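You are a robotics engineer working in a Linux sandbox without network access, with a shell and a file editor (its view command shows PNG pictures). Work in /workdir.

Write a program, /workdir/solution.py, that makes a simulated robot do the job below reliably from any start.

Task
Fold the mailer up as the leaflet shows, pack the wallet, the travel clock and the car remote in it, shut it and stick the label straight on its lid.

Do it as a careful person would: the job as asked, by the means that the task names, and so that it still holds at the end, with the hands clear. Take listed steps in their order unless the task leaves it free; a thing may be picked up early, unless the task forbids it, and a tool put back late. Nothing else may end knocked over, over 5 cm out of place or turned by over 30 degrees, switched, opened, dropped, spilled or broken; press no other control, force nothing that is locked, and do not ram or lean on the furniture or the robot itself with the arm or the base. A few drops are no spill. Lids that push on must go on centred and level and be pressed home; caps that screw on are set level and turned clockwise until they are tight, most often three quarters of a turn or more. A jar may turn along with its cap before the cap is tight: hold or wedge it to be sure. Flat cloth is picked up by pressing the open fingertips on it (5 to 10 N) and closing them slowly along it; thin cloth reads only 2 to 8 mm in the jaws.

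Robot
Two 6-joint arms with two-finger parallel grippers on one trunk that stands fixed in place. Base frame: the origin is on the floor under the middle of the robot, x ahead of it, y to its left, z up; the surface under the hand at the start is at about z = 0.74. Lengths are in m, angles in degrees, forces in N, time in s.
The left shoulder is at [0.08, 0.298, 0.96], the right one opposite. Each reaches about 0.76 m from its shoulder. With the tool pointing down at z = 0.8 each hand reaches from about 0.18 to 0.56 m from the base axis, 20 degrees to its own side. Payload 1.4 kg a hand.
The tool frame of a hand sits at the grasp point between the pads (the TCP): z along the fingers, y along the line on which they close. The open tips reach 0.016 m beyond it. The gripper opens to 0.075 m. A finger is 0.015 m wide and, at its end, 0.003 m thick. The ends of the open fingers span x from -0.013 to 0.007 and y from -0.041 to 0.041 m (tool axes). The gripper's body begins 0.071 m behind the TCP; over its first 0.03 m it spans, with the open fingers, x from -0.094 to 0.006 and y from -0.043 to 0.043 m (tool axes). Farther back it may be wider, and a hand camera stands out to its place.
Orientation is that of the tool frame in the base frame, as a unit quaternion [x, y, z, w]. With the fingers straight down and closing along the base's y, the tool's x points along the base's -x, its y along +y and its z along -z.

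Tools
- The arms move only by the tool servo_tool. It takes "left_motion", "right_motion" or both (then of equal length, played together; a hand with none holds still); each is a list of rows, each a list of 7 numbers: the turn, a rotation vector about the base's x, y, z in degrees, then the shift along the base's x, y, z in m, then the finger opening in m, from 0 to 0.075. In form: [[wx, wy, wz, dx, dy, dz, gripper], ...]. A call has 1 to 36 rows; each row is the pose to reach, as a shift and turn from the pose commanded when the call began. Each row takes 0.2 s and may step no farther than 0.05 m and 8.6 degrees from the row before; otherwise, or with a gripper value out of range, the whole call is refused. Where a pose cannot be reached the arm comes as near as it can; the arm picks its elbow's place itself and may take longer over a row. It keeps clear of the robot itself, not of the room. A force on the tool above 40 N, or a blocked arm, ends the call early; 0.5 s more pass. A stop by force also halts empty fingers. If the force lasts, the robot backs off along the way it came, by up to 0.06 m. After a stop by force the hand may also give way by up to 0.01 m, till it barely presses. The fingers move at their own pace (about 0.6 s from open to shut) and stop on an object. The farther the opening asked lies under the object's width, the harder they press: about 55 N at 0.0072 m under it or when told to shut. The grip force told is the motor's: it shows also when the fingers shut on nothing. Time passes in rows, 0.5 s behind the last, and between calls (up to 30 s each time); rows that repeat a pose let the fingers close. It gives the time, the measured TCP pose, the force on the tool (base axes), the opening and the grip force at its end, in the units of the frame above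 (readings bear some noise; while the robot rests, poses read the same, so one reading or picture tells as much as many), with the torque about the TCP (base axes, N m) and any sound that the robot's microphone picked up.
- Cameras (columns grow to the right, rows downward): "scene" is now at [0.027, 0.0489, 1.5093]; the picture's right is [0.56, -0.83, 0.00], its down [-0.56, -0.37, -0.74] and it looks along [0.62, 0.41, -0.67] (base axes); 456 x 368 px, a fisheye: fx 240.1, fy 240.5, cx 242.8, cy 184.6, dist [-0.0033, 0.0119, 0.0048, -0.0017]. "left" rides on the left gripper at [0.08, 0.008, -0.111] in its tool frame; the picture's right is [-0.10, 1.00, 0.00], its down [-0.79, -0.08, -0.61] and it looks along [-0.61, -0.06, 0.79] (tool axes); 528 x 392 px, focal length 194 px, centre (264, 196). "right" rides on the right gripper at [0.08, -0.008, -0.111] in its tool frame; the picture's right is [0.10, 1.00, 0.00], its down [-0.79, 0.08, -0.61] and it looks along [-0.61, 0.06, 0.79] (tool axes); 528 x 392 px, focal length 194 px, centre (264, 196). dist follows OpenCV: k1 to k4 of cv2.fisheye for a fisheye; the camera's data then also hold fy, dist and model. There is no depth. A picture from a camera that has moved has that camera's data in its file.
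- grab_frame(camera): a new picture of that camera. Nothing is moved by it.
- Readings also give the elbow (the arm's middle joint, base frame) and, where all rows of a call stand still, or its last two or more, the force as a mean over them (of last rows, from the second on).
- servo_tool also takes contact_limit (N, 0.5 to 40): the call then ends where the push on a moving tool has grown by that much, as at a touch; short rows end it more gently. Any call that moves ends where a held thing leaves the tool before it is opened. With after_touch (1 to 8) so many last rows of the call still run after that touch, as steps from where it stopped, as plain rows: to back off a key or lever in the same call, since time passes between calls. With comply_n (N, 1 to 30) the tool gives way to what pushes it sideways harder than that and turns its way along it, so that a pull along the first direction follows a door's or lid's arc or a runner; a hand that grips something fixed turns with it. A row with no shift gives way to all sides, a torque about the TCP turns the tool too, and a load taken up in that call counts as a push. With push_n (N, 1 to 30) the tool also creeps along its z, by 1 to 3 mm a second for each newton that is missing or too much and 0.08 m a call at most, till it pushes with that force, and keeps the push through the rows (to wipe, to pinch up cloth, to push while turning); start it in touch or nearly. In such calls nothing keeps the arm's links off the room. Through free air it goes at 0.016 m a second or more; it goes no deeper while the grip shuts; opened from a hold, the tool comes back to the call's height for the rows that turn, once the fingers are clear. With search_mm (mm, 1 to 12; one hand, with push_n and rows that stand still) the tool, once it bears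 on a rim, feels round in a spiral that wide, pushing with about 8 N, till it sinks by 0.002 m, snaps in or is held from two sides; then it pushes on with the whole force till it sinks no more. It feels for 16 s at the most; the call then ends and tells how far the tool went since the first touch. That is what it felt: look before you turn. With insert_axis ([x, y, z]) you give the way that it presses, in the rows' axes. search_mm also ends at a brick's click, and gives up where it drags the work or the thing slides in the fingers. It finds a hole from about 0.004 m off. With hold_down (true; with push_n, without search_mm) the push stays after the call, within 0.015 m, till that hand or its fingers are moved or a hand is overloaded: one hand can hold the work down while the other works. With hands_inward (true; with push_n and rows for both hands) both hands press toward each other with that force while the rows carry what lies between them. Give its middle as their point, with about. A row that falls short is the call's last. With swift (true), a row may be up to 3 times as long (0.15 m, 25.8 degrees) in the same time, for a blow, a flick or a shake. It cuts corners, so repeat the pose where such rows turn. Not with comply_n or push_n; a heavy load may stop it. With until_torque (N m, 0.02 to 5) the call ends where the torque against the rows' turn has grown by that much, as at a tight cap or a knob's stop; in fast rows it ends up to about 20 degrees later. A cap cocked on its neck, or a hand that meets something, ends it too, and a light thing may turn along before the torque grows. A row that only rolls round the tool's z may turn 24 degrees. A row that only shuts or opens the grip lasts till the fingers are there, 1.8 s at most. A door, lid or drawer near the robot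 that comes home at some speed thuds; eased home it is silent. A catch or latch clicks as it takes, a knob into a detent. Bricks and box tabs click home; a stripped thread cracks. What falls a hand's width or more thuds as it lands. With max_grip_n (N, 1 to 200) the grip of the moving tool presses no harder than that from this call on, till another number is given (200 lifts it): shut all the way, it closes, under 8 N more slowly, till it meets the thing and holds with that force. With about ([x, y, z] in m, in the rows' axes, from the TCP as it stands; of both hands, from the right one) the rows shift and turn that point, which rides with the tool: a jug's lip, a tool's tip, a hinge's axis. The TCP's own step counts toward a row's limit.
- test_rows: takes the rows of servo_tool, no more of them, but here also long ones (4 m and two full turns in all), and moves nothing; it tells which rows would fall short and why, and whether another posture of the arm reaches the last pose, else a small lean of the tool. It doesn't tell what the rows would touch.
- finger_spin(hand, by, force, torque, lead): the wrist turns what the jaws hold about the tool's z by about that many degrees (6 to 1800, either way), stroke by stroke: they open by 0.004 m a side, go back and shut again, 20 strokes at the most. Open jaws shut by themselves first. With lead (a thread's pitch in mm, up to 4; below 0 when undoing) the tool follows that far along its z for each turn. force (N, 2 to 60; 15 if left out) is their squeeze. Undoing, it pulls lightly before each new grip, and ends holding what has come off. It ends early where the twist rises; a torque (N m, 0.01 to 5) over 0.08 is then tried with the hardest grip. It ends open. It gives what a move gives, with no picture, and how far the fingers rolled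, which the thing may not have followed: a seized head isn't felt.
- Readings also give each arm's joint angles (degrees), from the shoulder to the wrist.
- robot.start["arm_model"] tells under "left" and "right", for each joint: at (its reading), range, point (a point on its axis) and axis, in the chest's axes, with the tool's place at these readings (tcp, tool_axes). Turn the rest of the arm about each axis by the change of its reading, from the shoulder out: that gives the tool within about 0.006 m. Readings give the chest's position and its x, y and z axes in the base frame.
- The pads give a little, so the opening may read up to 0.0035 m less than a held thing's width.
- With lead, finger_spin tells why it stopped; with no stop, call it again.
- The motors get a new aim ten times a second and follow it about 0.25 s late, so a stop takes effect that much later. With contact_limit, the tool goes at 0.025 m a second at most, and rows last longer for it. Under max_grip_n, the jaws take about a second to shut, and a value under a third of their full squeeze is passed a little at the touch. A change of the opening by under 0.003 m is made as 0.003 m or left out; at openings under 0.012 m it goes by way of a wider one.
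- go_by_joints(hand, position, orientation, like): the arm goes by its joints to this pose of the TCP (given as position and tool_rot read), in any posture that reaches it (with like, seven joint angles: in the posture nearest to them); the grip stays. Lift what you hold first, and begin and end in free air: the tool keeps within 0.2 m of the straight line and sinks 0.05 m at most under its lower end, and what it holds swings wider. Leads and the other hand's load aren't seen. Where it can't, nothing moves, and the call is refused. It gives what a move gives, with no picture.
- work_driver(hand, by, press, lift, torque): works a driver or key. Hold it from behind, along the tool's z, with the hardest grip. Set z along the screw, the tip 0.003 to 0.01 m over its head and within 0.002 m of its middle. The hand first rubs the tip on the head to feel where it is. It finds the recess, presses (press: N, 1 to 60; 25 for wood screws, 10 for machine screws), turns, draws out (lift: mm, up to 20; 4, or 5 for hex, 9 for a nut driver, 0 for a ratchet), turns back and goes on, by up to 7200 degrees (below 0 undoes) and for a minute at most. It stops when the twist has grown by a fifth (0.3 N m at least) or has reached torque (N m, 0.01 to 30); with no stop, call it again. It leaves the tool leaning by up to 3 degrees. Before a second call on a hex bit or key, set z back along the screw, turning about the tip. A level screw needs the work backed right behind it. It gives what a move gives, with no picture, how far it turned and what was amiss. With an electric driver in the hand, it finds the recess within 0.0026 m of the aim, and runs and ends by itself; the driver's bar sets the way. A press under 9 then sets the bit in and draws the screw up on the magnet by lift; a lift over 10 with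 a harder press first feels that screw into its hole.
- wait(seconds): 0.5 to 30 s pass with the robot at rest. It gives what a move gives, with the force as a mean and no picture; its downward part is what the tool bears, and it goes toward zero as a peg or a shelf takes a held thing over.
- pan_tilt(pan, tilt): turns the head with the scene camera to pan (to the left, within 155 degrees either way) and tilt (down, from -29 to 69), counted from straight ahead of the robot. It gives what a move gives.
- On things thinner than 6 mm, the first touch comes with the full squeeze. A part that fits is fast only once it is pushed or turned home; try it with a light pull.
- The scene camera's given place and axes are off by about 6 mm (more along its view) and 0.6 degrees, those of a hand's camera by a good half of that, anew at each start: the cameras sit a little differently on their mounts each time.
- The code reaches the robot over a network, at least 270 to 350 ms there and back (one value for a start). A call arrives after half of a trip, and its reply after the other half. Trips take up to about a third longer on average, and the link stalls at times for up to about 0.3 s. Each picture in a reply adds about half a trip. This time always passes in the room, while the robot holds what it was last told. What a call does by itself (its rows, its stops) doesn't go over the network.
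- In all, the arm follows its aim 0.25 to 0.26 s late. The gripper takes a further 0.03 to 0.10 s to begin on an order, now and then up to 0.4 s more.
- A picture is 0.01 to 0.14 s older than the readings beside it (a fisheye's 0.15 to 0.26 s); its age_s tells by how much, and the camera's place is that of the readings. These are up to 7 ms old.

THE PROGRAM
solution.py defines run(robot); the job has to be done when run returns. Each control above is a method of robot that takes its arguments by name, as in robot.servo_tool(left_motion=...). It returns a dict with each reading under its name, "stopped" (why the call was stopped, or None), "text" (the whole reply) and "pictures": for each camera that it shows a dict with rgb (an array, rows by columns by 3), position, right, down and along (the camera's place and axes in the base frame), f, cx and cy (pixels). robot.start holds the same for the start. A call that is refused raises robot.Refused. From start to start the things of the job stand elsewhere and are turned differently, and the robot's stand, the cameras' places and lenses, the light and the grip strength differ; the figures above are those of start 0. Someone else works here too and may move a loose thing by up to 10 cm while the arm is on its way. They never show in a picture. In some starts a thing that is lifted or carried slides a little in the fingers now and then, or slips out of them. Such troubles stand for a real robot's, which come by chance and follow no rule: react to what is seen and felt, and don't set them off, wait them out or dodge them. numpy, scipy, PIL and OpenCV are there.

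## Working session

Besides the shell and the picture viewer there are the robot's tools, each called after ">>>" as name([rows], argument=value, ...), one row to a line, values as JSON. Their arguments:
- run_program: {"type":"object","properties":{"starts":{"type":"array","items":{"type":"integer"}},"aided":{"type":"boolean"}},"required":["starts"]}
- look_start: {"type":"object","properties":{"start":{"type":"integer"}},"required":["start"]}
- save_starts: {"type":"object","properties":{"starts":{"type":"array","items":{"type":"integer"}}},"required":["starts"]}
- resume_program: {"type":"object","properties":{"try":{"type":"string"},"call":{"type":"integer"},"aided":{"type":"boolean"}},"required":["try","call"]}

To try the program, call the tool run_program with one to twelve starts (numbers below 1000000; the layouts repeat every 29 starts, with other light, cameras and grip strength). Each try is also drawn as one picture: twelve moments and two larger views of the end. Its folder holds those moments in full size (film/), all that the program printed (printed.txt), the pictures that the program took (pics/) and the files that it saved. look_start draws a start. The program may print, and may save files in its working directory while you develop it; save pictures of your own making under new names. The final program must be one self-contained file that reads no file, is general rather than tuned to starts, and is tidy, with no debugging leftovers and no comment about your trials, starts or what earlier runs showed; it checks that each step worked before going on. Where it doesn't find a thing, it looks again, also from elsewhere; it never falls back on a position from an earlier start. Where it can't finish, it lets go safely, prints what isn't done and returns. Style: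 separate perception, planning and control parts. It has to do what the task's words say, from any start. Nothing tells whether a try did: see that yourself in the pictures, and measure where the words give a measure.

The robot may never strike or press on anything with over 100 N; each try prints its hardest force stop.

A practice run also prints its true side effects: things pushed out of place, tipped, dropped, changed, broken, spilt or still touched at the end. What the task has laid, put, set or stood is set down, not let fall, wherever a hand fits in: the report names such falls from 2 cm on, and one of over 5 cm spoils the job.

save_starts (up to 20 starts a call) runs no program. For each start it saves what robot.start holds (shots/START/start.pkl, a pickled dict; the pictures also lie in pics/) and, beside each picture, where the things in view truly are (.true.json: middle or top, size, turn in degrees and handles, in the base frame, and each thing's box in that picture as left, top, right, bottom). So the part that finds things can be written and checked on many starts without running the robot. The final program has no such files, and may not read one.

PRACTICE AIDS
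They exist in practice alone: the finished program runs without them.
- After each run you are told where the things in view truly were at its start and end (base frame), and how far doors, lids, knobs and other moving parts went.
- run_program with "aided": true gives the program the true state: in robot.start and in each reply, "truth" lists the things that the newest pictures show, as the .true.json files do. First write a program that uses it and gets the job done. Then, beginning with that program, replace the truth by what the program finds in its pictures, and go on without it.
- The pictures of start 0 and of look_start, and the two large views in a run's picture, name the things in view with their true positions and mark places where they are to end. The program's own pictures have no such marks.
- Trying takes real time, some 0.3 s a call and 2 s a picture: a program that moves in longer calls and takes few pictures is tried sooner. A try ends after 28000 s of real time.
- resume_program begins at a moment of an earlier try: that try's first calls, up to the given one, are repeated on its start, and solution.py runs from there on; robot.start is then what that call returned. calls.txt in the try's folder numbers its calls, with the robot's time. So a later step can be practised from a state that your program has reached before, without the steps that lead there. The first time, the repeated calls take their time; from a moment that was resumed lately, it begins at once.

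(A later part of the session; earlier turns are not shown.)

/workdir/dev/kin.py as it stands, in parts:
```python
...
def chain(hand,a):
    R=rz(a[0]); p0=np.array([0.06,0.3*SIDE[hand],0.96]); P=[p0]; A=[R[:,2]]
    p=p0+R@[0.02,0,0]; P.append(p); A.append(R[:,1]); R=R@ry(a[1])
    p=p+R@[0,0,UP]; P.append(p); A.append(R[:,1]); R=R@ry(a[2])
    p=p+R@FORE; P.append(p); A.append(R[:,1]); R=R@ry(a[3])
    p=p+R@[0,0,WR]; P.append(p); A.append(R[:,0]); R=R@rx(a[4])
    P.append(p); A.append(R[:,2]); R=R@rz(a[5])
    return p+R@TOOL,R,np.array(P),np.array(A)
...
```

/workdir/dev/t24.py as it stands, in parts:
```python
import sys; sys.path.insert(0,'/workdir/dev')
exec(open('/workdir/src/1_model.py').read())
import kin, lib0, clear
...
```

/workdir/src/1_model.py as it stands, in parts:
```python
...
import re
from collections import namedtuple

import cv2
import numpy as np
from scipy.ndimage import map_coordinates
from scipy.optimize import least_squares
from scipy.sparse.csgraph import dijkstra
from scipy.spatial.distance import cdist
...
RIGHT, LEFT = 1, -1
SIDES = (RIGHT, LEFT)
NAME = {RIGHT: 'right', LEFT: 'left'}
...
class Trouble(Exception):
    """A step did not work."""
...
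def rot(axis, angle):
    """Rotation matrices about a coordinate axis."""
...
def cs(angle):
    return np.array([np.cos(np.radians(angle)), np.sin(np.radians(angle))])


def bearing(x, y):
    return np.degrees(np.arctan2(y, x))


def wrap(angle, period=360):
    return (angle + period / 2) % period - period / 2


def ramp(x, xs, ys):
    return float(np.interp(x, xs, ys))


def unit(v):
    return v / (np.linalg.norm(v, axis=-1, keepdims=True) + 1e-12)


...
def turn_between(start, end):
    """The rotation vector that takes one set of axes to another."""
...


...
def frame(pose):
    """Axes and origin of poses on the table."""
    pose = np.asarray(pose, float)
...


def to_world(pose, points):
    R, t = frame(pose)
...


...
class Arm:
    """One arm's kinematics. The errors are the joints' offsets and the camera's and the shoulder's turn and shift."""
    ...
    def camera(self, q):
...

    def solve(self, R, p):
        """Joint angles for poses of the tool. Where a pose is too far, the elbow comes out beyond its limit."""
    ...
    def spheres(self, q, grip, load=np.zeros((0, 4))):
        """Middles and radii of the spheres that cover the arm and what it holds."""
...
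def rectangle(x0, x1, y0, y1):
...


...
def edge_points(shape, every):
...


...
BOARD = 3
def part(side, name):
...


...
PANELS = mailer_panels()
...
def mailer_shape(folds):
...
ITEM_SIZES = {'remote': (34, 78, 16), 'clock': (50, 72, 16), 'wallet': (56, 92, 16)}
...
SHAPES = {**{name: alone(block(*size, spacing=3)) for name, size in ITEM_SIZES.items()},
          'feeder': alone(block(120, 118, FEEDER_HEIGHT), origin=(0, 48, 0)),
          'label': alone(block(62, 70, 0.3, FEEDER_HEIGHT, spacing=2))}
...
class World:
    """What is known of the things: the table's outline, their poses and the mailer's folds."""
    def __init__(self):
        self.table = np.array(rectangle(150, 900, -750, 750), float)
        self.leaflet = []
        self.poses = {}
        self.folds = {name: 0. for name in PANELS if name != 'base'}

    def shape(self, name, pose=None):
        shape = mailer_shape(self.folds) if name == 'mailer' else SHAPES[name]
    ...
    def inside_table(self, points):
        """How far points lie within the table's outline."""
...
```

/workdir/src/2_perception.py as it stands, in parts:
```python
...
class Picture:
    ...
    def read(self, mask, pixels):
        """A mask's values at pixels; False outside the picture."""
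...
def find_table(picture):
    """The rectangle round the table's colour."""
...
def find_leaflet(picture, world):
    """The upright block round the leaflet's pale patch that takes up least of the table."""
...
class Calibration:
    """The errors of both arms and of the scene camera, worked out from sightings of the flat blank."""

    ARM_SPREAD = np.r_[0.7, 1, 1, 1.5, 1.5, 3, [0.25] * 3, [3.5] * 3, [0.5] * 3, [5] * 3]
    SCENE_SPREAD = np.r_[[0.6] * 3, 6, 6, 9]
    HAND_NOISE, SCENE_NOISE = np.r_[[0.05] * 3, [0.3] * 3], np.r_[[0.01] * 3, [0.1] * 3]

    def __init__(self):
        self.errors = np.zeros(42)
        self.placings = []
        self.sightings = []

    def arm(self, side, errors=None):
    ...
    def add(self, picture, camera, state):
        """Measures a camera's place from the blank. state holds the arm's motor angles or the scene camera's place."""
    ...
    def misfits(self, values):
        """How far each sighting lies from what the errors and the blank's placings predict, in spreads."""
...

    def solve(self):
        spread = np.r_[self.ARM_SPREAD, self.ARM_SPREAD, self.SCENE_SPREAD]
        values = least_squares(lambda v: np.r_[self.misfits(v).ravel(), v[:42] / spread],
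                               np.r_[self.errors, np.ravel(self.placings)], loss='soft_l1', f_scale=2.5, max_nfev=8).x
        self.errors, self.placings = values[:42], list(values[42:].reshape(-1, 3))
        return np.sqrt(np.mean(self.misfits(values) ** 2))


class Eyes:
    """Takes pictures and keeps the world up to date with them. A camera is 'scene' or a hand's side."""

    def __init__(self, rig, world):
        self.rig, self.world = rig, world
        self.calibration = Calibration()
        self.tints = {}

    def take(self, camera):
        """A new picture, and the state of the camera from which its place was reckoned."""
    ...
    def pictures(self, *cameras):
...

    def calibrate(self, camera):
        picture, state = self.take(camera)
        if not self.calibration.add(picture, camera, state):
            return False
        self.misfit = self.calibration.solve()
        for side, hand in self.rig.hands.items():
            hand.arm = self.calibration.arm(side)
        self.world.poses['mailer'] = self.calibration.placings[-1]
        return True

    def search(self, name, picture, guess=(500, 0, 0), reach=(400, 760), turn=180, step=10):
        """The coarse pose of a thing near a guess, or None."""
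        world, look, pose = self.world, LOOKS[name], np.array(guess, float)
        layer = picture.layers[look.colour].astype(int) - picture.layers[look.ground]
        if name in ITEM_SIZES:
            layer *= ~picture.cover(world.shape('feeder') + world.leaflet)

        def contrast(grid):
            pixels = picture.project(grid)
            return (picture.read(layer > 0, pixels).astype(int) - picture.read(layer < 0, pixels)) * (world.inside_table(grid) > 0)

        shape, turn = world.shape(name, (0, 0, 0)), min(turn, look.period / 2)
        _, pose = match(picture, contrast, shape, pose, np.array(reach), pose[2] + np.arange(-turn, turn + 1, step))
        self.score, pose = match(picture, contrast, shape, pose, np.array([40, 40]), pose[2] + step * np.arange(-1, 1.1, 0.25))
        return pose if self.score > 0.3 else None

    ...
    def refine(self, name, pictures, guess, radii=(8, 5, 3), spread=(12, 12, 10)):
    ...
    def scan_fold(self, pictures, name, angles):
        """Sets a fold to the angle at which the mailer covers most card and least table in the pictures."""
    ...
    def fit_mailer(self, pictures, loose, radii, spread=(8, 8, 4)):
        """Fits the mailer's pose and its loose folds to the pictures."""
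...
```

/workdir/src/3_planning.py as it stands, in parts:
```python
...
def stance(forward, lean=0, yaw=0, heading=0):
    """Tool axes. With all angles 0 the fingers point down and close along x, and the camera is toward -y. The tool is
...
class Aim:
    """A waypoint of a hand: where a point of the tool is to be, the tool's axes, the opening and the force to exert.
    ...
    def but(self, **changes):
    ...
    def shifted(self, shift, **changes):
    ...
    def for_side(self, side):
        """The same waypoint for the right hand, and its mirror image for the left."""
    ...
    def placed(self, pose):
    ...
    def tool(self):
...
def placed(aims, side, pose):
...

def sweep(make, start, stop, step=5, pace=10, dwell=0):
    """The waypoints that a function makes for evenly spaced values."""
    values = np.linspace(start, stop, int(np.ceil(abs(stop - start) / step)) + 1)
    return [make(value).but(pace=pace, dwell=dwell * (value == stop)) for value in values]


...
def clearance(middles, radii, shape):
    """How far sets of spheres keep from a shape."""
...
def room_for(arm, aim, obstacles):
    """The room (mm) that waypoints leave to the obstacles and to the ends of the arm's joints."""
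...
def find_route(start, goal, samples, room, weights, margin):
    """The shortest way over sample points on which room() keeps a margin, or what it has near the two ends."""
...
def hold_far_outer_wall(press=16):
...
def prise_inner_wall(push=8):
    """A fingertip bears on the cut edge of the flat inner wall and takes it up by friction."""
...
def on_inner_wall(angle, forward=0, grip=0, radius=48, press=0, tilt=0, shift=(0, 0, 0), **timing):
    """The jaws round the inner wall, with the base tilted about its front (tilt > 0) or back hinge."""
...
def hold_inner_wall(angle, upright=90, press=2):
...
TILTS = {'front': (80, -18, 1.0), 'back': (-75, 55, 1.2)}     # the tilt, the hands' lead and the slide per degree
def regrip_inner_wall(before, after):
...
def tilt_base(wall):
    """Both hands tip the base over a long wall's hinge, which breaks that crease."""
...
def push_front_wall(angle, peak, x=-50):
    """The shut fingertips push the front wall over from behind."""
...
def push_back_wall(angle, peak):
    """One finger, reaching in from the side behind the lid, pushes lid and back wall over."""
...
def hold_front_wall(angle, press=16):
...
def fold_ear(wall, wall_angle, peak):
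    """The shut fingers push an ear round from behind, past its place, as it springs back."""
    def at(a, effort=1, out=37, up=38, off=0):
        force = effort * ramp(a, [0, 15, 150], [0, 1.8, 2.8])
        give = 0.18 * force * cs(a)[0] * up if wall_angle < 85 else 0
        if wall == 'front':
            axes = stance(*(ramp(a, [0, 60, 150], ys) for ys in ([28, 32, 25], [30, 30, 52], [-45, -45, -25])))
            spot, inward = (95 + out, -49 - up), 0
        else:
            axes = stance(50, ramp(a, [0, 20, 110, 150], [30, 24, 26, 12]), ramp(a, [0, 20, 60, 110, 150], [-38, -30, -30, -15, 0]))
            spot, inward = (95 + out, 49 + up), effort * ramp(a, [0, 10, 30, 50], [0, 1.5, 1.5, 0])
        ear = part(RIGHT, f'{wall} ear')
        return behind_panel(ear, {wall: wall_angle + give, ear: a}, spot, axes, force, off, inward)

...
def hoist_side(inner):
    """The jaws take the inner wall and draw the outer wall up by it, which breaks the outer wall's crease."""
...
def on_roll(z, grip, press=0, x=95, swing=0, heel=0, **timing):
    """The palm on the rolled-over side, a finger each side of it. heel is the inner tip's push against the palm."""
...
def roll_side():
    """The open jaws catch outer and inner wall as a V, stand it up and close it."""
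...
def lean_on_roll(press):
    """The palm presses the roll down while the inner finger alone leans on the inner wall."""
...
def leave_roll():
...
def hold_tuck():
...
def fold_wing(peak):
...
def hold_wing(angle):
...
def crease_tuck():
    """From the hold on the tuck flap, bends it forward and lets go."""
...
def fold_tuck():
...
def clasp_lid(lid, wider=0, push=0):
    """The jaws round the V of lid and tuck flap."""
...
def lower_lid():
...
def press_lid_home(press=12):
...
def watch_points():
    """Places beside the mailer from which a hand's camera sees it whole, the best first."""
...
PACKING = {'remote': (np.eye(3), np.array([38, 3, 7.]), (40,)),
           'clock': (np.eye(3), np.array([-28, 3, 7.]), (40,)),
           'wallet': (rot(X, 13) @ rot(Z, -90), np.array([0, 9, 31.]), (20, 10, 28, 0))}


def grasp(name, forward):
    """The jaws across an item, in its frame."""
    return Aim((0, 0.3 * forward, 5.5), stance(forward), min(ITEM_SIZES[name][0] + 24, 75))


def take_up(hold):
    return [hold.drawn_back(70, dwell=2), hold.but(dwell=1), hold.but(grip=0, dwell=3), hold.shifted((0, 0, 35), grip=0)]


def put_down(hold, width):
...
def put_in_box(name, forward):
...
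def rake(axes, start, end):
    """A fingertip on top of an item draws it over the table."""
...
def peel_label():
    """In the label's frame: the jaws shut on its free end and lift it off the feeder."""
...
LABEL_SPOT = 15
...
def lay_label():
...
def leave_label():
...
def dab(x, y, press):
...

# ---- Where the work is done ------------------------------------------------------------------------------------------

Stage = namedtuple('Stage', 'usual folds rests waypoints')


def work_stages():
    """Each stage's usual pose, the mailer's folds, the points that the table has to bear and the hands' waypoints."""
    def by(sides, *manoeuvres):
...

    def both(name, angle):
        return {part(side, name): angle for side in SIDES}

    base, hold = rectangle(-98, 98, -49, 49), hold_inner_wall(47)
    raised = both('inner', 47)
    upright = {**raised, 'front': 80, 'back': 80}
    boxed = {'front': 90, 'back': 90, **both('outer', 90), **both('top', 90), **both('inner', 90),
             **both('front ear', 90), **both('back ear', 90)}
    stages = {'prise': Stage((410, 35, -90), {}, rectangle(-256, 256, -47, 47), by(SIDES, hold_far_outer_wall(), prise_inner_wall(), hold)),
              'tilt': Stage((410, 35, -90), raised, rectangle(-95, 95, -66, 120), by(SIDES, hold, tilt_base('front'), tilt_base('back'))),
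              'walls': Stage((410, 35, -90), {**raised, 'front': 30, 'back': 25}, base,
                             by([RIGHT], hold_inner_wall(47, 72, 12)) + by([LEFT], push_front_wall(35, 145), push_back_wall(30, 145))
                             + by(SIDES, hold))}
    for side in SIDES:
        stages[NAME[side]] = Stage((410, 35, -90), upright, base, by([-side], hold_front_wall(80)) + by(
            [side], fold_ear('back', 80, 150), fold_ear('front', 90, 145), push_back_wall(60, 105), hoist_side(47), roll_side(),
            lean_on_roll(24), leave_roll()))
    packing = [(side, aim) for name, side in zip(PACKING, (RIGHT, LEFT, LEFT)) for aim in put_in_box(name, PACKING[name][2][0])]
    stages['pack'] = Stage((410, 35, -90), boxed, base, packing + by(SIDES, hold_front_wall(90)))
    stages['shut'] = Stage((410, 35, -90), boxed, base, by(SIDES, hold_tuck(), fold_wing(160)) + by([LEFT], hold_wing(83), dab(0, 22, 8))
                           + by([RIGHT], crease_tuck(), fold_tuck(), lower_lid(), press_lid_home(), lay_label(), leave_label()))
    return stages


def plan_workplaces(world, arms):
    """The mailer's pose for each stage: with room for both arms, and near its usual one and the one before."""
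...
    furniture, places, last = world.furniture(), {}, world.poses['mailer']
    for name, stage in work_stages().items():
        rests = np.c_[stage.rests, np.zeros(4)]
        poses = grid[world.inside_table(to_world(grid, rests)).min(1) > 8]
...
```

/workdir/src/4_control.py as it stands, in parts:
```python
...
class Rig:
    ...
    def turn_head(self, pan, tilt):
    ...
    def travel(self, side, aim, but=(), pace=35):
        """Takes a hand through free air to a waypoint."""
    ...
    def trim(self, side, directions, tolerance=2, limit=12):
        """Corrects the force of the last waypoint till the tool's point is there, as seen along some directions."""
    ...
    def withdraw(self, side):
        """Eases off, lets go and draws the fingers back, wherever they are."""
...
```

```bash
cd /workdir; python - <<'EOF'
p='src/3_planning.py'; s=open(p).read()
a=s.index("# ---- Where the work is done")
s=s[:a]+'''# ---- Where the work is done ------------------------------------------------------------------------------------------

USUAL_PLACE = np.array([410., 35, -90])
POSE_WEIGHTS = np.array([1, 1, 4])
Stage = namedtuple('Stage', 'outline rests waypoints')


def both(name, angle):
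    return {part(side, name): angle for side in SIDES}


def work_stages():
    """For each stage: points on the mailer's edges, the points that the table has to bear and the hands' waypoints."""
    def by(sides, *manoeuvres):
        return [(side, aim.for_side(side)) for side in sides for aims in manoeuvres for aim in aims[:-1:4] + aims[-1:]]

    def stage(folds, rests, waypoints):
        return Stage(edge_points(mailer_shape(folds), 6), np.c_[rectangle(*rests), np.zeros(4)], waypoints)

    base, hold, raised = (-98, 98, -49, 49), hold_inner_wall(47), both('inner', 47)
    boxed = {name: 90 for name in PANELS if name not in ('lid', 'tuck', *both('wing', 0))}
    stages = {'prise': stage({}, (-256, 256, -47, 47), by(SIDES, hold_far_outer_wall(), prise_inner_wall(), hold)),
              'tilt': stage(raised, (-95, 95, -66, 120), by(SIDES, hold, tilt_base('front'), tilt_base('back'))),
              'walls': stage({**raised, 'front': 30, 'back': 25}, base, by([RIGHT], hold_inner_wall(47, 72, 12)) + by(SIDES, hold)
                             + by([LEFT], push_front_wall(35, 145), push_back_wall(30, 145)))}
    for side in SIDES:
        stages[NAME[side]] = stage({**raised, 'front': 80, 'back': 80}, base, by([-side], hold_front_wall(80)) + by(
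            [side], fold_ear('back', 80, 150), fold_ear('front', 90, 145), push_back_wall(60, 105), hoist_side(47), roll_side(),
            lean_on_roll(24), leave_roll()))
    packing = [(side, aim) for name, side in zip(PACKING, (RIGHT, LEFT, LEFT)) for aim in put_in_box(name, PACKING[name][2][0])]
    stages['pack'] = stage(boxed, base, packing + by(SIDES, hold_front_wall(90)))
    stages['shut'] = stage(boxed, base, by(SIDES, hold_tuck(), fold_wing(160)) + by([LEFT], hold_wing(83), dab(0, 22, 8))
                           + by([RIGHT], crease_tuck(), fold_tuck(), lower_lid(), press_lid_home(), lay_label(), leave_label()))
    return stages


class Planner:
    """Chooses where the mailer and the items are to lie, and how they get there."""

    HUB = np.array([[0., 35, 0]])       # the point of the flat blank round which the fingers press to move it

    def __init__(self, world, hands):
        self.world, self.hands = world, hands
        self.stages = work_stages()
        self.places = {}

    def room(self, side, aims, obstacles):
        return np.min([room_for(self.hands[side].arm, aim, obstacles) for aim in aims], axis=0)

    def stage_room(self, name, poses):
        stage, furniture = self.stages[name], self.world.furniture()
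        room = np.minimum(clearance(to_world(poses, stage.outline), 0, furniture),
                          2 * self.world.inside_table(to_world(poses, stage.rests)).min(1))
        for side, aim in stage.waypoints:
            live = room > 0
            if live.any():
                room[live] = np.minimum(room[live], self.room(side, [aim.placed(poses[live])], furniture))
        return room.clip(max=24)

    def plan_places(self):
        """The mailer stays where it is from stage to stage, as long as that leaves room."""
        grid = np.array(list(itertools.product(range(335, 480, 15), range(-5, 240, 20), range(-114, -65, 8))), float)
        place = USUAL_PLACE
        for name in self.stages:
            if self.stage_room(name, place[None])[0] < 16:
                room = self.stage_room(name, grid)
                if room.max() <= 0:
                    raise Trouble('there is no room to work on the table')
                place = grid[np.argmax(room - cdist(grid * POSE_WEIGHTS, [place * POSE_WEIGHTS, USUAL_PLACE * POSE_WEIGHTS]) @ [0.02, 0.02])]
            self.places[name] = place

    def is_placed(self, name):
        """Whether the mailer lies near enough to its place for a stage."""
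        poses = np.array([self.world.poses['mailer'], self.places[name]])
        here, there = self.stage_room(name, poses)
        return here > max(min(there - 6, 10), 0) and np.linalg.norm(pose_change(*poses) * POSE_WEIGHTS) < 45

    def blank_route(self):
        """Closely spaced poses by which the flat blank gets to its first place."""
        start, furniture, outline = self.world.poses['mailer'], self.world.furniture(), self.stages['prise'].outline

        def room(poses):
            hub = to_world(poses, self.HUB)[:, 0]
            return np.min([clearance(to_world(poses, outline), 0, furniture), self.world.inside_table(hub) - 50,
                           540 - hub[:, 0], hub[:, 0] - 240, 260 - np.abs(hub[:, 1])], axis=0)

        change, random = pose_change(start, self.places['prise']), np.random.default_rng(0)
        for margin, extra in itertools.product((20, 8), (0, -360 * np.sign(change[2]))):
            goal = start + change + [0, 0, extra]
            samples = start + random.uniform(0, 1, (300, 1)) * (goal - start) + random.normal(0, (70, 70, 15), (300, 3))
            route = find_route(start, goal, samples, room, POSE_WEIGHTS, margin)
            if route is not None:
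                return np.vstack([start, *(poses_between(a, b) for a, b in zip(route, route[1:]))])
        raise Trouble('the blank cannot be brought to where it is to be folded')

    def drag_stroke(self, route):
        """The waypoints by which two fingertips take the blank along as much of a route as they can, and its pose then."""
        route = route[np.maximum.accumulate(np.abs(route[:, 2] - route[0, 2])) < 66]
        across = np.r_[cs(-90 - (route[:, 2].min() + route[:, 2].max()) / 2), 0]
        plans = {}
        for side in SIDES:
            points = to_world(route, self.HUB + 80 * side * across)[:, 0] + [0, 0, BOARD]
            aims = [Aim(point, stance(ramp(point[0], [230, 450, 620], [-8, 10, 40]), 25 * side, 0, -90), force=2 * way - [0, 0, 6], pace=12)
                    for point, way in zip(points, unit(np.diff(points, axis=0, prepend=points[:1])))]
            down, up = (aim.but(force=np.zeros(3)) for aim in (aims[0], aims[-1]))
            plans[side] = [down.shifted((0, 0, 40)), down, *aims, up.but(force=aims[0].force, dwell=2), up, up.shifted((0, 0, 40))]
        return plans, route[-1]

    def work_space(self, names, route):
        """Spheres that cover what the mailer and the hands take up low over the table in some stages and on a route."""
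        clouds = [to_world(self.places[name], self.stages[name].outline) for name in names]
        clouds += [to_world(pose, self.stages['prise'].outline) for pose in route]
        balls = [np.c_[np.vstack(clouds), np.full(sum(map(len, clouds)), 10.)]]
        for name in names:
            for side, aim in self.stages[name].waypoints:
                arm = self.hands[side].arm
                balls.append(np.column_stack(arm.spheres(arm.solve(*aim.placed(self.places[name]).tool), aim.grip)))
        balls = np.vstack(balls)
        balls = balls[balls[:, 2] - balls[:, 3] < 35]
        return balls[:, :3], balls[:, 3]

    def grasps(self, name, pose, leads, obstacles, need=8):
        """The grasps (side, lead, turn of the item's frame) that have room at a pose of an item, the best first."""
        found = []
        for side, (rank, lead), turn in itertools.product(SIDES, enumerate(leads), (0, 180)):
            room = self.room(side, take_up(grasp(name, lead).placed(pose + [0, 0, turn])), obstacles)
            if room > need:
                facing = cs(pose[2] + turn + 90) @ unit(pose[:2] - self.hands[side].arm.base[:2])
                found.append((min(room, 25) - rank + 6 * facing - side * pose[1] / 40, side, lead, turn))
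        return [choice[1:] for choice in sorted(found, reverse=True)]

    def resting_place(self, name, side, lead, turn, space):
        """The nearest pose out of the way at which a grasp can set an item down, and from which it can be packed."""
        world, base = self.world, self.hands[side].arm.base
        poses = np.array([(x, y, bearing(x - base[0], y - base[1]) - 90 + twist)
                          for x in range(220, 600, 25) for y in -side * np.arange(100, 700, 25) for twist in (0, -30, 30)])
        others = world.obstacles(but=(name, 'mailer'))
        room = np.min([self.room(side, take_up(grasp(name, PACKING[name][2][0]).placed(poses)), others) - 10,
                       self.room(side, take_up(grasp(name, lead).placed(poses)), others),
                       clearance(to_world(poses, edge_points(SHAPES[name], 4)), 0, others) - 30, world.inside_table(poses) - 60], axis=0)
        poses = poses[room > 10]
        order = np.argsort(np.linalg.norm(pose_change(world.poses[name] + [0, 0, turn], poses) * [1, 1, 0.7], axis=1))
        for margin in (45, 22):
            for pose in poses[order]:
                if clearance(*space, world.shape(name, pose)) > margin:
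                    return pose
        return None

    def raking(self, name):
        """The hand and the waypoints that draw an item from beyond the jaws' reach to within it, and its pose then."""
        start, obstacles = self.world.poses[name], self.world.obstacles(but=(name,))
        side = min(SIDES, key=lambda side: np.linalg.norm(start[:2] - self.hands[side].arm.base[:2]))
        heading = bearing(*(start[:2] - self.hands[side].arm.base[:2]))
        for margin, distance, swerve in itertools.product((10, -20), range(70, 280, 35), (0, -20, 20, -40, 40)):
            end = start - np.r_[distance * cs(heading + swerve), 0]
            way = to_world(poses_between(start, end)[1:], edge_points(SHAPES[name], 4))
            if clearance(way, 0, obstacles).min() < margin or not self.grasps(name, end, ANY_LEAD, obstacles, 14):
                continue
            for lead, yaw in itertools.product((30, 42, 52, 62), (0, 90, -90)):
                aims = rake(stance(lead, 0, yaw, heading - 90), start, end)
                if (lead < 50 or yaw) and self.room(side, aims, self.world.furniture()) > 5:
                    return side, aims, end
        raise Trouble(f'the {name} is out of reach')

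    def calibration_views(self, side, count=8):
        """Views of the flat blank that between them tell most about an arm's errors, in a handy order."""
        arm, random = self.hands[side].arm, np.random.default_rng(1)
        spots = to_world(self.world.poses['mailer'], random.uniform((-70, -30, 0), (70, 110, 0), (600, 3)))
        forward, lean, yaw, height = random.uniform((-20, -25, -60, 130), (45, 50, 130, 230), (600, 4)).T
        axes = stance(forward, side * lean, side * yaw, -90)
        sight = axes @ [-0.2, 0, 0.98]
        points = spots + sight * (height / sight[:, 2])[:, None] - axes @ [50, 0, 0]
        views = [Aim((*point[:2], z), R, 75, depth=16, dwell=2) for point, z, R in zip(points, height, axes)]
        batch = views[0].but(point=np.array([view.point for view in views]), axes=axes)
        usable = np.flatnonzero((self.room(side, [batch], self.world.obstacles()) > 25) & (sight[:, 2] < -0.6))
        q = arm.solve(*batch.tool)
        R, p = arm.camera(q[usable])
        nudged = [Arm(side, errors) for errors in np.diag(Calibration.ARM_SPREAD)]
        slopes = np.stack([np.hstack([5 * turn_between(R, R1), p1 - p])
                           for R1, p1 in (other.camera(q[usable] + other.offsets) for other in nudged)], -1)
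        gains, known, chosen = np.swapaxes(slopes, 1, 2) @ slopes, np.eye(18), []
        for _ in range(min(count, len(usable))):
            best = np.linalg.slogdet(known + gains)[1].argmax()
            known, gains[best] = known + gains[best], 0
            chosen.append(usable[best])
        tour = [min(chosen, key=lambda n: sight[n, 2])] if chosen else []
        while len(tour) < len(chosen):
            tour.append(min((n for n in chosen if n not in tour), key=lambda n: np.abs(q[n] - q[tour[-1]]).max()))
        return [views[n] for n in tour]

    def watch_point(self, side):
        pose, obstacles = self.world.poses['mailer'], self.world.obstacles()
        pose = np.r_[pose[:2], np.clip(wrap(pose[2] + 90), -15, 15) - 90]
        return next((aim for aim in placed(watch_points(), side, pose) if self.room(side, [aim], obstacles) > 12), parked(side))
'''
s=s.replace('''def sweep(make,''','''def pose_change(start, end):
    change = np.array(end, float) - start
    change[..., 2] = wrap(change[..., 2])
    return change


def poses_between(start, end):
    return np.linspace(start, end, 2 + int(np.linalg.norm((end - start) * POSE_WEIGHTS) / 20))[1:]


def parked(side):
    return Aim((200, -500 * side, 265), stance(0, 0, -40 * side, -90), 75, dwell=2)


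def sweep(make,''')
s=s.replace('''def grasp(name, forward):''','''ANY_LEAD = (20, 30, 10, 40, 0)


def grasp(name, forward):''')
s=s.replace("           'wallet': (rot(X, 13) @ rot(Z, -90), np.array([0, 9, 31.]), (20, 10, 28, 0))}\n\n\nANY","           'wallet': (rot(X, 13) @ rot(Z, -90), np.array([0, 9, 31.]), (20, 10, 28, 0))}\nANY")
open(p,'w').write(s)

p='src/2_perception.py'; s=open(p).read()
s=s.replace("        self.errors = np.zeros(42)\n        self.placings","        self.errors = self.USUAL.copy()\n        self.placings")
s=s.replace("    SCENE_SPREAD =","    USUAL = -0.75 * np.isin(np.arange(42), (13, 31))           # both shoulders lean back a little\n    SCENE_SPREAD =")
s=s.replace('''    def solve(self):
        spread = np.r_[self.ARM_SPREAD, self.ARM_SPREAD, self.SCENE_SPREAD]
        values = least_squares(lambda v: np.r_[self.misfits(v).ravel(), v[:42] / spread],
                               np.r_[self.errors, np.ravel(self.placings)], loss='soft_l1', f_scale=2.5, max_nfev=8).x
        self.errors, self.placings = values[:42], list(values[42:].reshape(-1, 3))
        return np.sqrt(np.mean(self.misfits(values) ** 2))
''','''    def solve(self):
        """Gauss-Newton steps in which sightings that fit badly count less."""
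        values = np.r_[self.errors, np.ravel(self.placings)]
        usual = np.r_[self.USUAL, values[42:]]
        prior = np.diag(np.r_[self.ARM_SPREAD, self.ARM_SPREAD, self.SCENE_SPREAD, np.full(len(values) - 42, 100)] ** -2.)
        for _ in range(2):
            gaps = self.misfits(values).ravel()
            slopes = np.stack([self.misfits(values + 0.01 * e).ravel() - gaps for e in np.eye(len(values))], 1) / 0.01
            weights = np.ones(len(gaps))
            for _ in range(6):
                step = np.linalg.solve(slopes.T @ (weights[:, None] * slopes) + prior, prior @ (usual - values) - slopes.T @ (weights * gaps))
                weights = np.repeat(1 / (1 + ((gaps + slopes @ step).reshape(-1, 6) ** 2).mean(1) / 9), 6)
            values = values + step
        self.errors, self.placings = values[:42], list(values[42:].reshape(-1, 3))
        return np.sqrt(np.mean(self.misfits(values) ** 2, axis=1))
''')
s=s.replace("from scipy.optimize import least_squares\n","")
a=s.index("    def calibrate(self, camera):"); b=s.index("    def search(self, name")
s=s[:a]+'''    def calibrate(self, camera):
        """Adds a sighting of the flat blank, if the camera sees enough of it."""
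        picture, state = self.take(camera)
        if not self.calibration.add(picture, camera, state):
            return False
        self.misfits = self.calibration.solve()
        for side, hand in self.rig.hands.items():
            hand.arm = self.calibration.arm(side)
        self.world.poses['mailer'] = self.calibration.placings[-1]
        return True

'''+s[b:]
s+='''
    def track_item(self, name, picture):
        """Finds an item near where it was, or else anywhere. Tells whether it is in view."""
        near = self.search(name, picture, self.world.poses[name], (130, 130)) if name in self.world.poses else None
        pose = self.search(name, picture) if near is None else near
        if pose is not None:
            self.world.poses[name] = self.refine(name, [picture], pose, (4, 3), (4, 4, 5)).values
        return pose is not None

    def close_up(self, name, side):
        """Measures the pose of an item or the label with a hand's camera. Tells whether it is about where it was."""
        found = self.refine(name, self.pictures(side), self.world.poses[name], (18, 10, 5, 3))
        if found.count < 25 or found.share < 0.5:
            return False
        self.world.poses[name] = found.values
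        return True

    def track_mailer(self, pictures, scans):
        """Measures the mailer's pose and folds. scans gives the angles to try for the folds that may have changed much."""
        world = self.world
        loose = [name for name in PANELS if name in scans or name in world.loose]
        for reach in (0, 40, 160):
            if reach:
                pose = self.search('mailer', pictures[0], world.poses['mailer'], (reach, reach), reach / 4, 5)
                world.poses['mailer'] = world.poses['mailer'] if pose is None else pose
            world.poses['mailer'] = self.fit_mailer(pictures, [], (12, 7, 4)).values
            for name, angles in scans.items():
                self.scan_fold(pictures, name, angles)
            found = self.fit_mailer(pictures, loose, (6, 4, 3))
            world.poses['mailer'] = found.values[:3]
            world.folds.update(zip(loose, found.values[3:]))
            self.share = found.share
            if found.count > 100 and found.share > 0.6:
                return True
        return False
'''
open(p,'w').write(s)
p='src/1_model.py'; s=open(p).read()
s=s.replace("from scipy.optimize import least_squares\n","")
s=s.replace("        self.folds = {name: 0. for name in PANELS if name != 'base'}\n","        self.folds = {name: 0. for name in PANELS if name != 'base'}\n        self.loose = set()                  # the folds that are creased and free to spring\n")
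open(p,'w').write(s)
EOF
cat > src/5_job.py <<'EOF'


# ======================================================================================================================
# The job
# ======================================================================================================================

class Worker:
    """What all steps share: doing manoeuvres on the mailer, looking at it and trying again."""

    def __init__(self, robot):
        self.world = World()
        self.rig = Rig(robot, self.world)
        self.hands, self.poses, self.folds = self.rig.hands, self.world.poses, self.world.folds
        self.eyes = Eyes(self.rig, self.world)
        self.planner = Planner(self.world, self.hands)
        self.holds = {}                     # for each hand that holds the mailer, the mailer's pose as that hand has it

    def go_on(self, plans):
        self.rig.move({side: placed(aims, side, self.holds.get(side, self.poses['mailer'])) for side, aims in plans.items()})

    def do(self, plans):
        for side, aims in plans.items():
            self.rig.travel(side, aims[0].for_side(side).placed(self.poses['mailer']))
        self.go_on({side: aims[1:] for side, aims in plans.items()})

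    def hold(self, plans):
        self.do(plans)
        self.holds.update({side: self.poses['mailer'] for side in plans})

    def release(self, plans):
        self.go_on({side: aims[-2::-1] for side, aims in plans.items()})
        for side in plans:
            del self.holds[side]

    def slide(self, holds, stage):
        """The hands that hold the mailer at these waypoints take it to its place for a stage."""
        if not self.planner.is_placed(stage):
            start = self.poses['mailer']
            route = poses_between(start, start + pose_change(start, self.planner.places[stage]))
            self.rig.move({side: [aim.for_side(side).placed(pose) for pose in route] for side, aim in holds.items()})
            self.poses['mailer'] = route[-1]
            self.holds.update({side: route[-1] for side in holds})

    def go_to(self, side, aim):
        if np.linalg.norm(self.hands[side].aim.tool[1] - aim.tool[1]) > 25:
            self.rig.travel(side, aim)

    def park(self):
        for side in SIDES:
            self.go_to(side, parked(side))

    def look(self, scans=None):
        """Measures the mailer with all cameras, if need be again with the free hands out of the way."""
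        for where in (self.planner.watch_point, parked, self.planner.watch_point):
            for side in SIDES:
                if side not in self.holds:
                    self.go_to(side, where(side))
            if self.eyes.track_mailer(self.eyes.pictures('scene', *SIDES), scans or {}):
                return
        raise Trouble('the mailer is not to be made out')

    def back_off(self):
        for side, hand in self.hands.items():
            middles, radii = hand.spheres()
            if hand.adrift or min(clearance(middles, radii, self.world.obstacles()), (middles[:, 2] - radii).min()) < 10:
                self.rig.withdraw(side)
        self.holds.clear()

    def until(self, done, step, check, failure, tries=4):
        """Repeats a step, which is told how often it has been tried, and a check, till it has worked."""
        for attempt in range(tries):
            if done():
                return
            try:
                step(attempt)
            except Trouble as trouble:
                print(f'interrupted: {trouble}')
                self.back_off()
            check()
        if not done():
            raise Trouble(failure)

    def crease(self, name, least, step, scan, tries=4):
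        """Repeats a step till a fold stands at an angle at least."""
        def check():
            self.world.loose.add(name)
            self.look({name: scan})

        self.until(lambda: self.folds[name] >= least, step, check, f'the {name} panel does not stay folded', tries)


class Preparer(Worker):
    """Finding the things, making room and bringing the blank to where it is folded."""

    HEAD_POSES = ((0, 60), (25, 52), (-25, 52))

    def survey(self):
        self.park()
        self.rig.turn_head(*self.HEAD_POSES[0])
        picture, = self.eyes.pictures('scene')
        self.world.table = find_table(picture)
        self.world.leaflet = find_leaflet(picture, self.world)
        self.poses['mailer'] = self.look_round('mailer', self.eyes.find_blank, picture)
        self.poses['feeder'] = self.poses['label'] = self.look_round('label', self.eyes.find_feeder, picture)
        for name in ITEM_SIZES:
            self.locate(name, picture)

    def look_round(self, name, find, picture):
        """What a finder makes of the picture, or else of new ones with the hands parked and the head turned."""
        found = find(picture)
        if found is None:
            self.park()
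            for head in self.HEAD_POSES:
                self.rig.turn_head(*head)
                if (found := find(*self.eyes.pictures('scene'))) is not None:
                    break
            self.rig.turn_head(*self.HEAD_POSES[0])
        if found is None:
            raise Trouble(f'the {name} is not to be seen')
        return found

    def locate(self, name, picture=None):
        picture = picture or self.eyes.pictures('scene')[0]
        self.poses[name] = self.look_round(name, lambda view: self.eyes.find_item(name, view), picture)

    def calibrate(self):
        """Measures the errors of the arms and the cameras from views of the flat blank."""
        self.eyes.calibration.placings.append(self.poses['mailer'])
        self.eyes.calibrate('scene')
        for side in SIDES:
            seen = 0
            for view in itertools.chain(self.planner.calibration_views(side), self.planner.calibration_views(side, 14)):
                self.rig.travel(side, view)
                self.eyes.notice_shift()
                seen += self.eyes.calibrate(side)
                if seen == 8:
                    break
            if seen < 5:
                raise Trouble(f'the {NAME[side]} hand does not see the blank')
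            self.go_to(side, parked(side))
        self.eyes.calibrate('scene')
        picture, = self.eyes.pictures('scene')
        self.poses['feeder'] = self.poses['label'] = self.look_round('label', self.eyes.find_feeder, picture)

    def pick_up(self, name, leads):
        """Takes up an item, if some grasp has room, and gives that grasp."""
        for _ in range(5):
            self.locate(name)
            choices = self.planner.grasps(name, self.poses[name], leads, self.world.obstacles(but=(name,)))
            if not choices:
                return None
            side, lead, turn = choices[0]
            hand, planned = self.hands[side], self.poses[name]
            self.go_to(-side, parked(-side))
            self.rig.travel(side, take_up(grasp(name, lead).placed(planned + [0, 0, turn]))[0])
            if not self.eyes.close_up(name, side) or np.linalg.norm(pose_change(planned, self.poses[name]) * [1, 1, 2]) > 35:
                self.go_to(side, parked(side))
                continue
            self.rig.move({side: take_up(grasp(name, lead).placed(self.poses[name] + [0, 0, turn]))})
            if abs(hand.width - ITEM_SIZES[name][0]) < 5:
                hand.load = load_of(name, lead)
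                return side, lead, turn
            self.rig.withdraw(side)
        raise Trouble(f'the {name} cannot be taken up')

    def carry(self, name, side, aims):
        """Takes the item in a hand to the first waypoint, and sets it down by the others."""
        hand = self.hands[side]
        self.rig.travel(side, aims[0], but=(name,), pace=25)
        if hand.width < ITEM_SIZES[name][0] - 6:
            raise Trouble(f'the {name} has slipped out of the jaws')
        hand.load = NOTHING
        self.rig.move({side: aims[1:]})

    def put_aside(self, name, space):
        """Moves an item to where it is out of the way and can be taken up for packing."""
        for _ in range(4):
            if choice := self.pick_up(name, ANY_LEAD):
                break
            side, aims, end = self.planner.raking(name)
            self.rig.travel(side, aims[0])
            self.rig.move({side: aims[1:]})
            self.poses[name] = end
            self.go_to(side, parked(side))
        else:
            raise Trouble(f'the {name} is out of reach')
        side, lead, turn = choice
        pose = self.planner.resting_place(name, side, lead, turn, space)
        pose = self.poses[name] + [0, 0, turn] if pose is None else pose
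        self.carry(name, side, put_down(grasp(name, lead).placed(pose), ITEM_SIZES[name][0]))
        self.poses[name] = pose
        self.go_to(side, parked(side))

    def clear_the_way(self, stages, route=()):
        """Puts aside the items that lie in the way of some stages and of the blank's route."""
        space = self.planner.work_space(stages, route)
        for name in sorted(ITEM_SIZES, key=lambda name: -abs(self.poses[name][1])):
            self.until(lambda: clearance(*space, self.world.shape(name)) > 14, lambda _: self.put_aside(name, space),
                       lambda: self.locate(name), f'the {name} lies in the way')

    def place_blank(self):
        def stroke(_):
            route = self.planner.blank_route()
            self.clear_the_way(list(self.planner.stages), route)
            plans, end = self.planner.drag_stroke(route)
            for side, aims in plans.items():
                self.rig.travel(side, aims[0])
            self.rig.move({side: aims[1:] for side, aims in plans.items()})
            self.poses['mailer'] = end

        self.planner.plan_places()
        self.until(lambda: self.planner.is_placed('prise'), stroke, self.look, 'the blank does not get to its place', 9)
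        self.clear_the_way(list(self.planner.stages))


class Job(Preparer):
    """The steps of the leaflet."""

    def raise_inner_walls(self):
        """They are the handles by which the blank is held."""
        def prise(side, attempt):
            hold = {-side: hold_far_outer_wall(16 + 2 * attempt)}
            self.hold(hold)
            self.do({side: prise_inner_wall(8 + 1.2 * attempt)})
            self.release(hold)

        self.look()
        for side in SIDES:
            self.crease(part(side, 'inner'), 30, lambda attempt: prise(side, attempt), range(0, 75, 4), 5)

    def with_inner_walls(self, stage, manoeuvre):
        """Both hands take the inner walls, bring the blank to its place for a stage, do a manoeuvre and let go."""
        self.hold({side: hold_inner_wall(self.folds[part(side, 'inner')]) for side in SIDES})
        self.slide({side: on_inner_wall(90, press=1) for side in SIDES}, stage)
        self.go_on({side: manoeuvre for side in SIDES})
        self.release({side: hold_inner_wall(50) for side in SIDES})

    def raise_long_walls(self):
        def tilt(wall):
            lead = TILTS[wall][1]
            self.with_inner_walls('tilt', regrip_inner_wall(0, lead) + tilt_base(wall) + regrip_inner_wall(lead, 0))

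        def push(wall, attempt):
            if RIGHT not in self.holds:
                self.hold({RIGHT: hold_inner_wall(self.folds['right inner'], 72, 12)})
                self.look()
            self.do({LEFT: {'front': push_front_wall, 'back': push_back_wall}[wall](self.folds[wall], 145 + 4 * attempt)})

        for wall in TILTS:
            self.crease(wall, 20, lambda _: tilt(wall), range(0, 60, 4))
        self.until(lambda: self.planner.is_placed('walls'), lambda _: self.with_inner_walls('walls', []), self.look,
                   'the blank does not get to its place')
        self.world.loose.add('lid')
        for wall in TILTS:
            self.crease(wall, 72, lambda attempt: push(wall, attempt), range(20, 104, 4))
        if RIGHT in self.holds:
            self.release({RIGHT: hold_inner_wall(50, 72, 12)})
            self.look()

    def hold_front(self, side, stage):
        """A hand holds the box by its front wall, at its place for a stage."""
        if side not in self.holds:
            hold = hold_front_wall(self.folds['front'])
            self.hold({side: hold[:-1]})
            self.slide({side: hold_front_wall(90, 1)[-1]}, stage)
            self.go_on({side: hold[-1:]})
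            self.folds['front'] = 90
            self.look()

    def build_side(self, side):
        """Folds the ears in, rolls the side wall over them and presses it till its tabs click into the base."""
        outer, top, inner = (part(side, name) for name in ('outer', 'top', 'inner'))

        def holding(manoeuvre):
            def step(attempt):
                self.hold_front(-side, NAME[side])
                self.do({side: manoeuvre(attempt)})
            return step

        def roll(attempt):
            self.crease('back', 81, holding(lambda n: push_back_wall(self.folds['back'], 102 + 4 * n)), range(40, 104, 4))
            self.crease(outer, 22, holding(lambda _: hoist_side(self.folds[inner])), range(0, 70, 4))
            holding(lambda _: roll_side() + lean_on_roll(24 + attempt))(attempt)
            for grip in (22, 18, 14, 0, 14, 0, 16, 0):
                if self.rig.clicks == clicks:
                    self.go_on({side: [on_roll(75, grip, 24 + attempt, 96, 8, 10, dwell=3)]})
            self.go_on({side: leave_roll()})
            self.folds.update({outer: 90, top: 90, inner: 90})

        for wall, peak in (('back', 150), ('front', 145)):
            self.crease(part(side, f'{wall} ear'), 65, holding(lambda n: fold_ear(wall, self.folds[wall], peak + 3 * n)), range(0, 104, 6))
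        clicks = self.rig.clicks
        self.until(lambda: self.rig.clicks > clicks, roll, self.look, f'the {NAME[side]} side does not latch', 1)
        self.world.loose -= {name for name in PANELS if name.startswith(NAME[side])}
        self.release({-side: hold_front_wall(90)})
        self.look()

    def place_box(self, stage):
        def move(_):
            self.hold_front(LEFT, stage)
            self.release({LEFT: hold_front_wall(90)})

        self.until(lambda: self.planner.is_placed(stage), move, self.look, 'the box does not get to its place')

    def fold_up(self):
        self.raise_inner_walls()
        self.raise_long_walls()
        for side in SIDES:
            self.build_side(side)

    def pack(self, name):
        def put_in(_):
            self.place_box('pack')
            choice = self.pick_up(name, PACKING[name][2])
            if not choice:
                self.put_aside(name, self.planner.work_space(['pack'], ()))
                return
            side, lead, _ = choice
            self.carry(name, side, [aim.placed(self.poses['mailer']) for aim in put_in_box(name, lead)])
            del self.poses[name]

        self.until(lambda: name not in self.poses, put_in, self.look, f'the {name} does not get into the box', 6)

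    def fold_wings(self):
        def fold(side, attempt):
            hold = {-side: hold_tuck()}
            self.hold(hold)
            self.do({side: fold_wing(160 + 3 * attempt)})
            self.release(hold)

        self.place_box('shut')
        for side in SIDES:
            self.crease(part(side, 'wing'), 76, lambda attempt: fold(side, attempt), range(0, 110, 4))

    def shut_lid(self):
        def close(_):
            wing = {LEFT: hold_wing(self.folds['left wing'])}
            self.hold({RIGHT: hold_tuck()})
            self.hold(wing)
            self.go_on({RIGHT: crease_tuck() + fold_tuck()})
            del self.holds[RIGHT]
            self.rig.trim(RIGHT, frame(self.poses['mailer'])[0].T[1:])
            self.go_on({RIGHT: [clasp_lid(0, wider, wider / 14).but(dwell=1) for wider in (36, 28, 20, 15, 10, 5, 0)]})
            self.release(wing)
            self.go_on({RIGHT: lower_lid()})
            self.rig.trim(RIGHT, np.eye(3)[2:])
            self.go_on({RIGHT: press_lid_home()})
            self.folds.update({'lid': 90, 'tuck': 90, **both('wing', 90)})

        self.crease('lid', 86, close, range(0, 94, 3), 1)

    def stick_label(self):
        peel = [aim.placed(self.poses['label']) for aim in peel_label()]
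        self.rig.travel(RIGHT, peel[0])
        self.eyes.close_up('label', RIGHT)
        self.rig.move({RIGHT: [aim.placed(self.poses['label']) for aim in peel_label()]})
        del self.poses['label']
        self.hands[RIGHT].load = np.array([[0, 0, 40, 42.]])
        self.do({RIGHT: lay_label()})
        self.hands[RIGHT].load = NOTHING
        press = dab(-LABEL_SPOT - 8, 22, 8)
        self.hold({LEFT: press})
        self.go_on({RIGHT: leave_label()})
        self.release({LEFT: press})
        self.go_to(RIGHT, parked(RIGHT))
        for x, y in itertools.product((-20, 20), (22, 0, -22)):
            self.go_on({LEFT: dab(x - LABEL_SPOT, y, 10) + dab(x - LABEL_SPOT, y, 0)[-2::-1]})
        self.look()

    def steps(self):
        return [('find the things', self.survey), ('measure the arms', self.calibrate), ('lay the blank straight', self.place_blank),
                ('raise the inner walls', self.raise_inner_walls), ('raise the long walls', self.raise_long_walls),
                *((f'build the {NAME[side]} side', partial(self.build_side, side)) for side in SIDES),
                *((f'pack the {name}', partial(self.pack, name)) for name in PACKING),
                ('fold the wings', self.fold_wings), ('shut the lid', self.shut_lid), ('stick the label on', self.stick_label)]


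def run(robot):
    job = Job(robot)
    steps = job.steps()
    try:
        while steps:
            steps[0][1]()
            del steps[0]
    except (Trouble, robot.Refused) as trouble:
        print(f'Giving up: {trouble}. Not done: {", ".join(title for title, _ in steps)}.')
    try:
        job.back_off()
        job.park()
    except (Trouble, robot.Refused) as trouble:
        print(f'The hands are not parked: {trouble}.')
EOF
python - <<'EOF'
p='/workdir/src/2_perception.py'; s=open(p).read()
a=s.index("    def track_item("); b=s.index("    def close_up(")
s=s[:a]+'''    def find_item(self, name, picture):
        """The pose of an item, near where it was or else anywhere, or None."""
        near = self.search(name, picture, self.world.poses[name], (130, 130)) if name in self.world.poses else None
        pose = self.search(name, picture) if near is None else near
        return None if pose is None else self.refine(name, [picture], pose, (4, 3), (4, 4, 5)).values

    def find_blank(self, picture):
        pose = self.search('mailer', picture)
        return None if pose is None else self.refine('mailer', [picture], pose).values

    def notice_shift(self):
        """Begins a new placing of the blank if it has been moved since the last."""
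        picture, = self.pictures('scene')
        known = self.calibration.placings[-1]
        found = self.refine('mailer', [picture], known)
        if found.share < 0.6 or np.abs((found.values - known) * [1, 1, 3]).max() > 4:
            pose = self.find_blank(picture)
            self.calibration.placings.append(found.values if pose is None else pose)

'''+s[b:]
open(p,'w').write(s)
p='/workdir/src/1_model.py'; s=open(p).read()
s=s.replace("from collections import namedtuple\n","from collections import namedtuple\nfrom functools import partial\n")
open(p,'w').write(s)
p='/workdir/src/3_planning.py'; s=open(p).read()
s=s.replace('''def take_up(hold):''','''def load_of(name, forward):
    """Spheres in the tool's frame that cover an item in the jaws."""
    (R, p), (width, length, height) = grasp(name, forward).tool, ITEM_SIZES[name]
    middles = np.array([(x * (width / 2 - 10), y * (length / 2 - 10), height / 2) for x in (-1, 0, 1) for y in (-1, -1 / 3, 1 / 3, 1)])
    return np.c_[(middles - p) @ R, np.full(len(middles), 14.)]


def take_up(hold):''')
open(p,'w').write(s)
EOF
```

```text
(no output)
```

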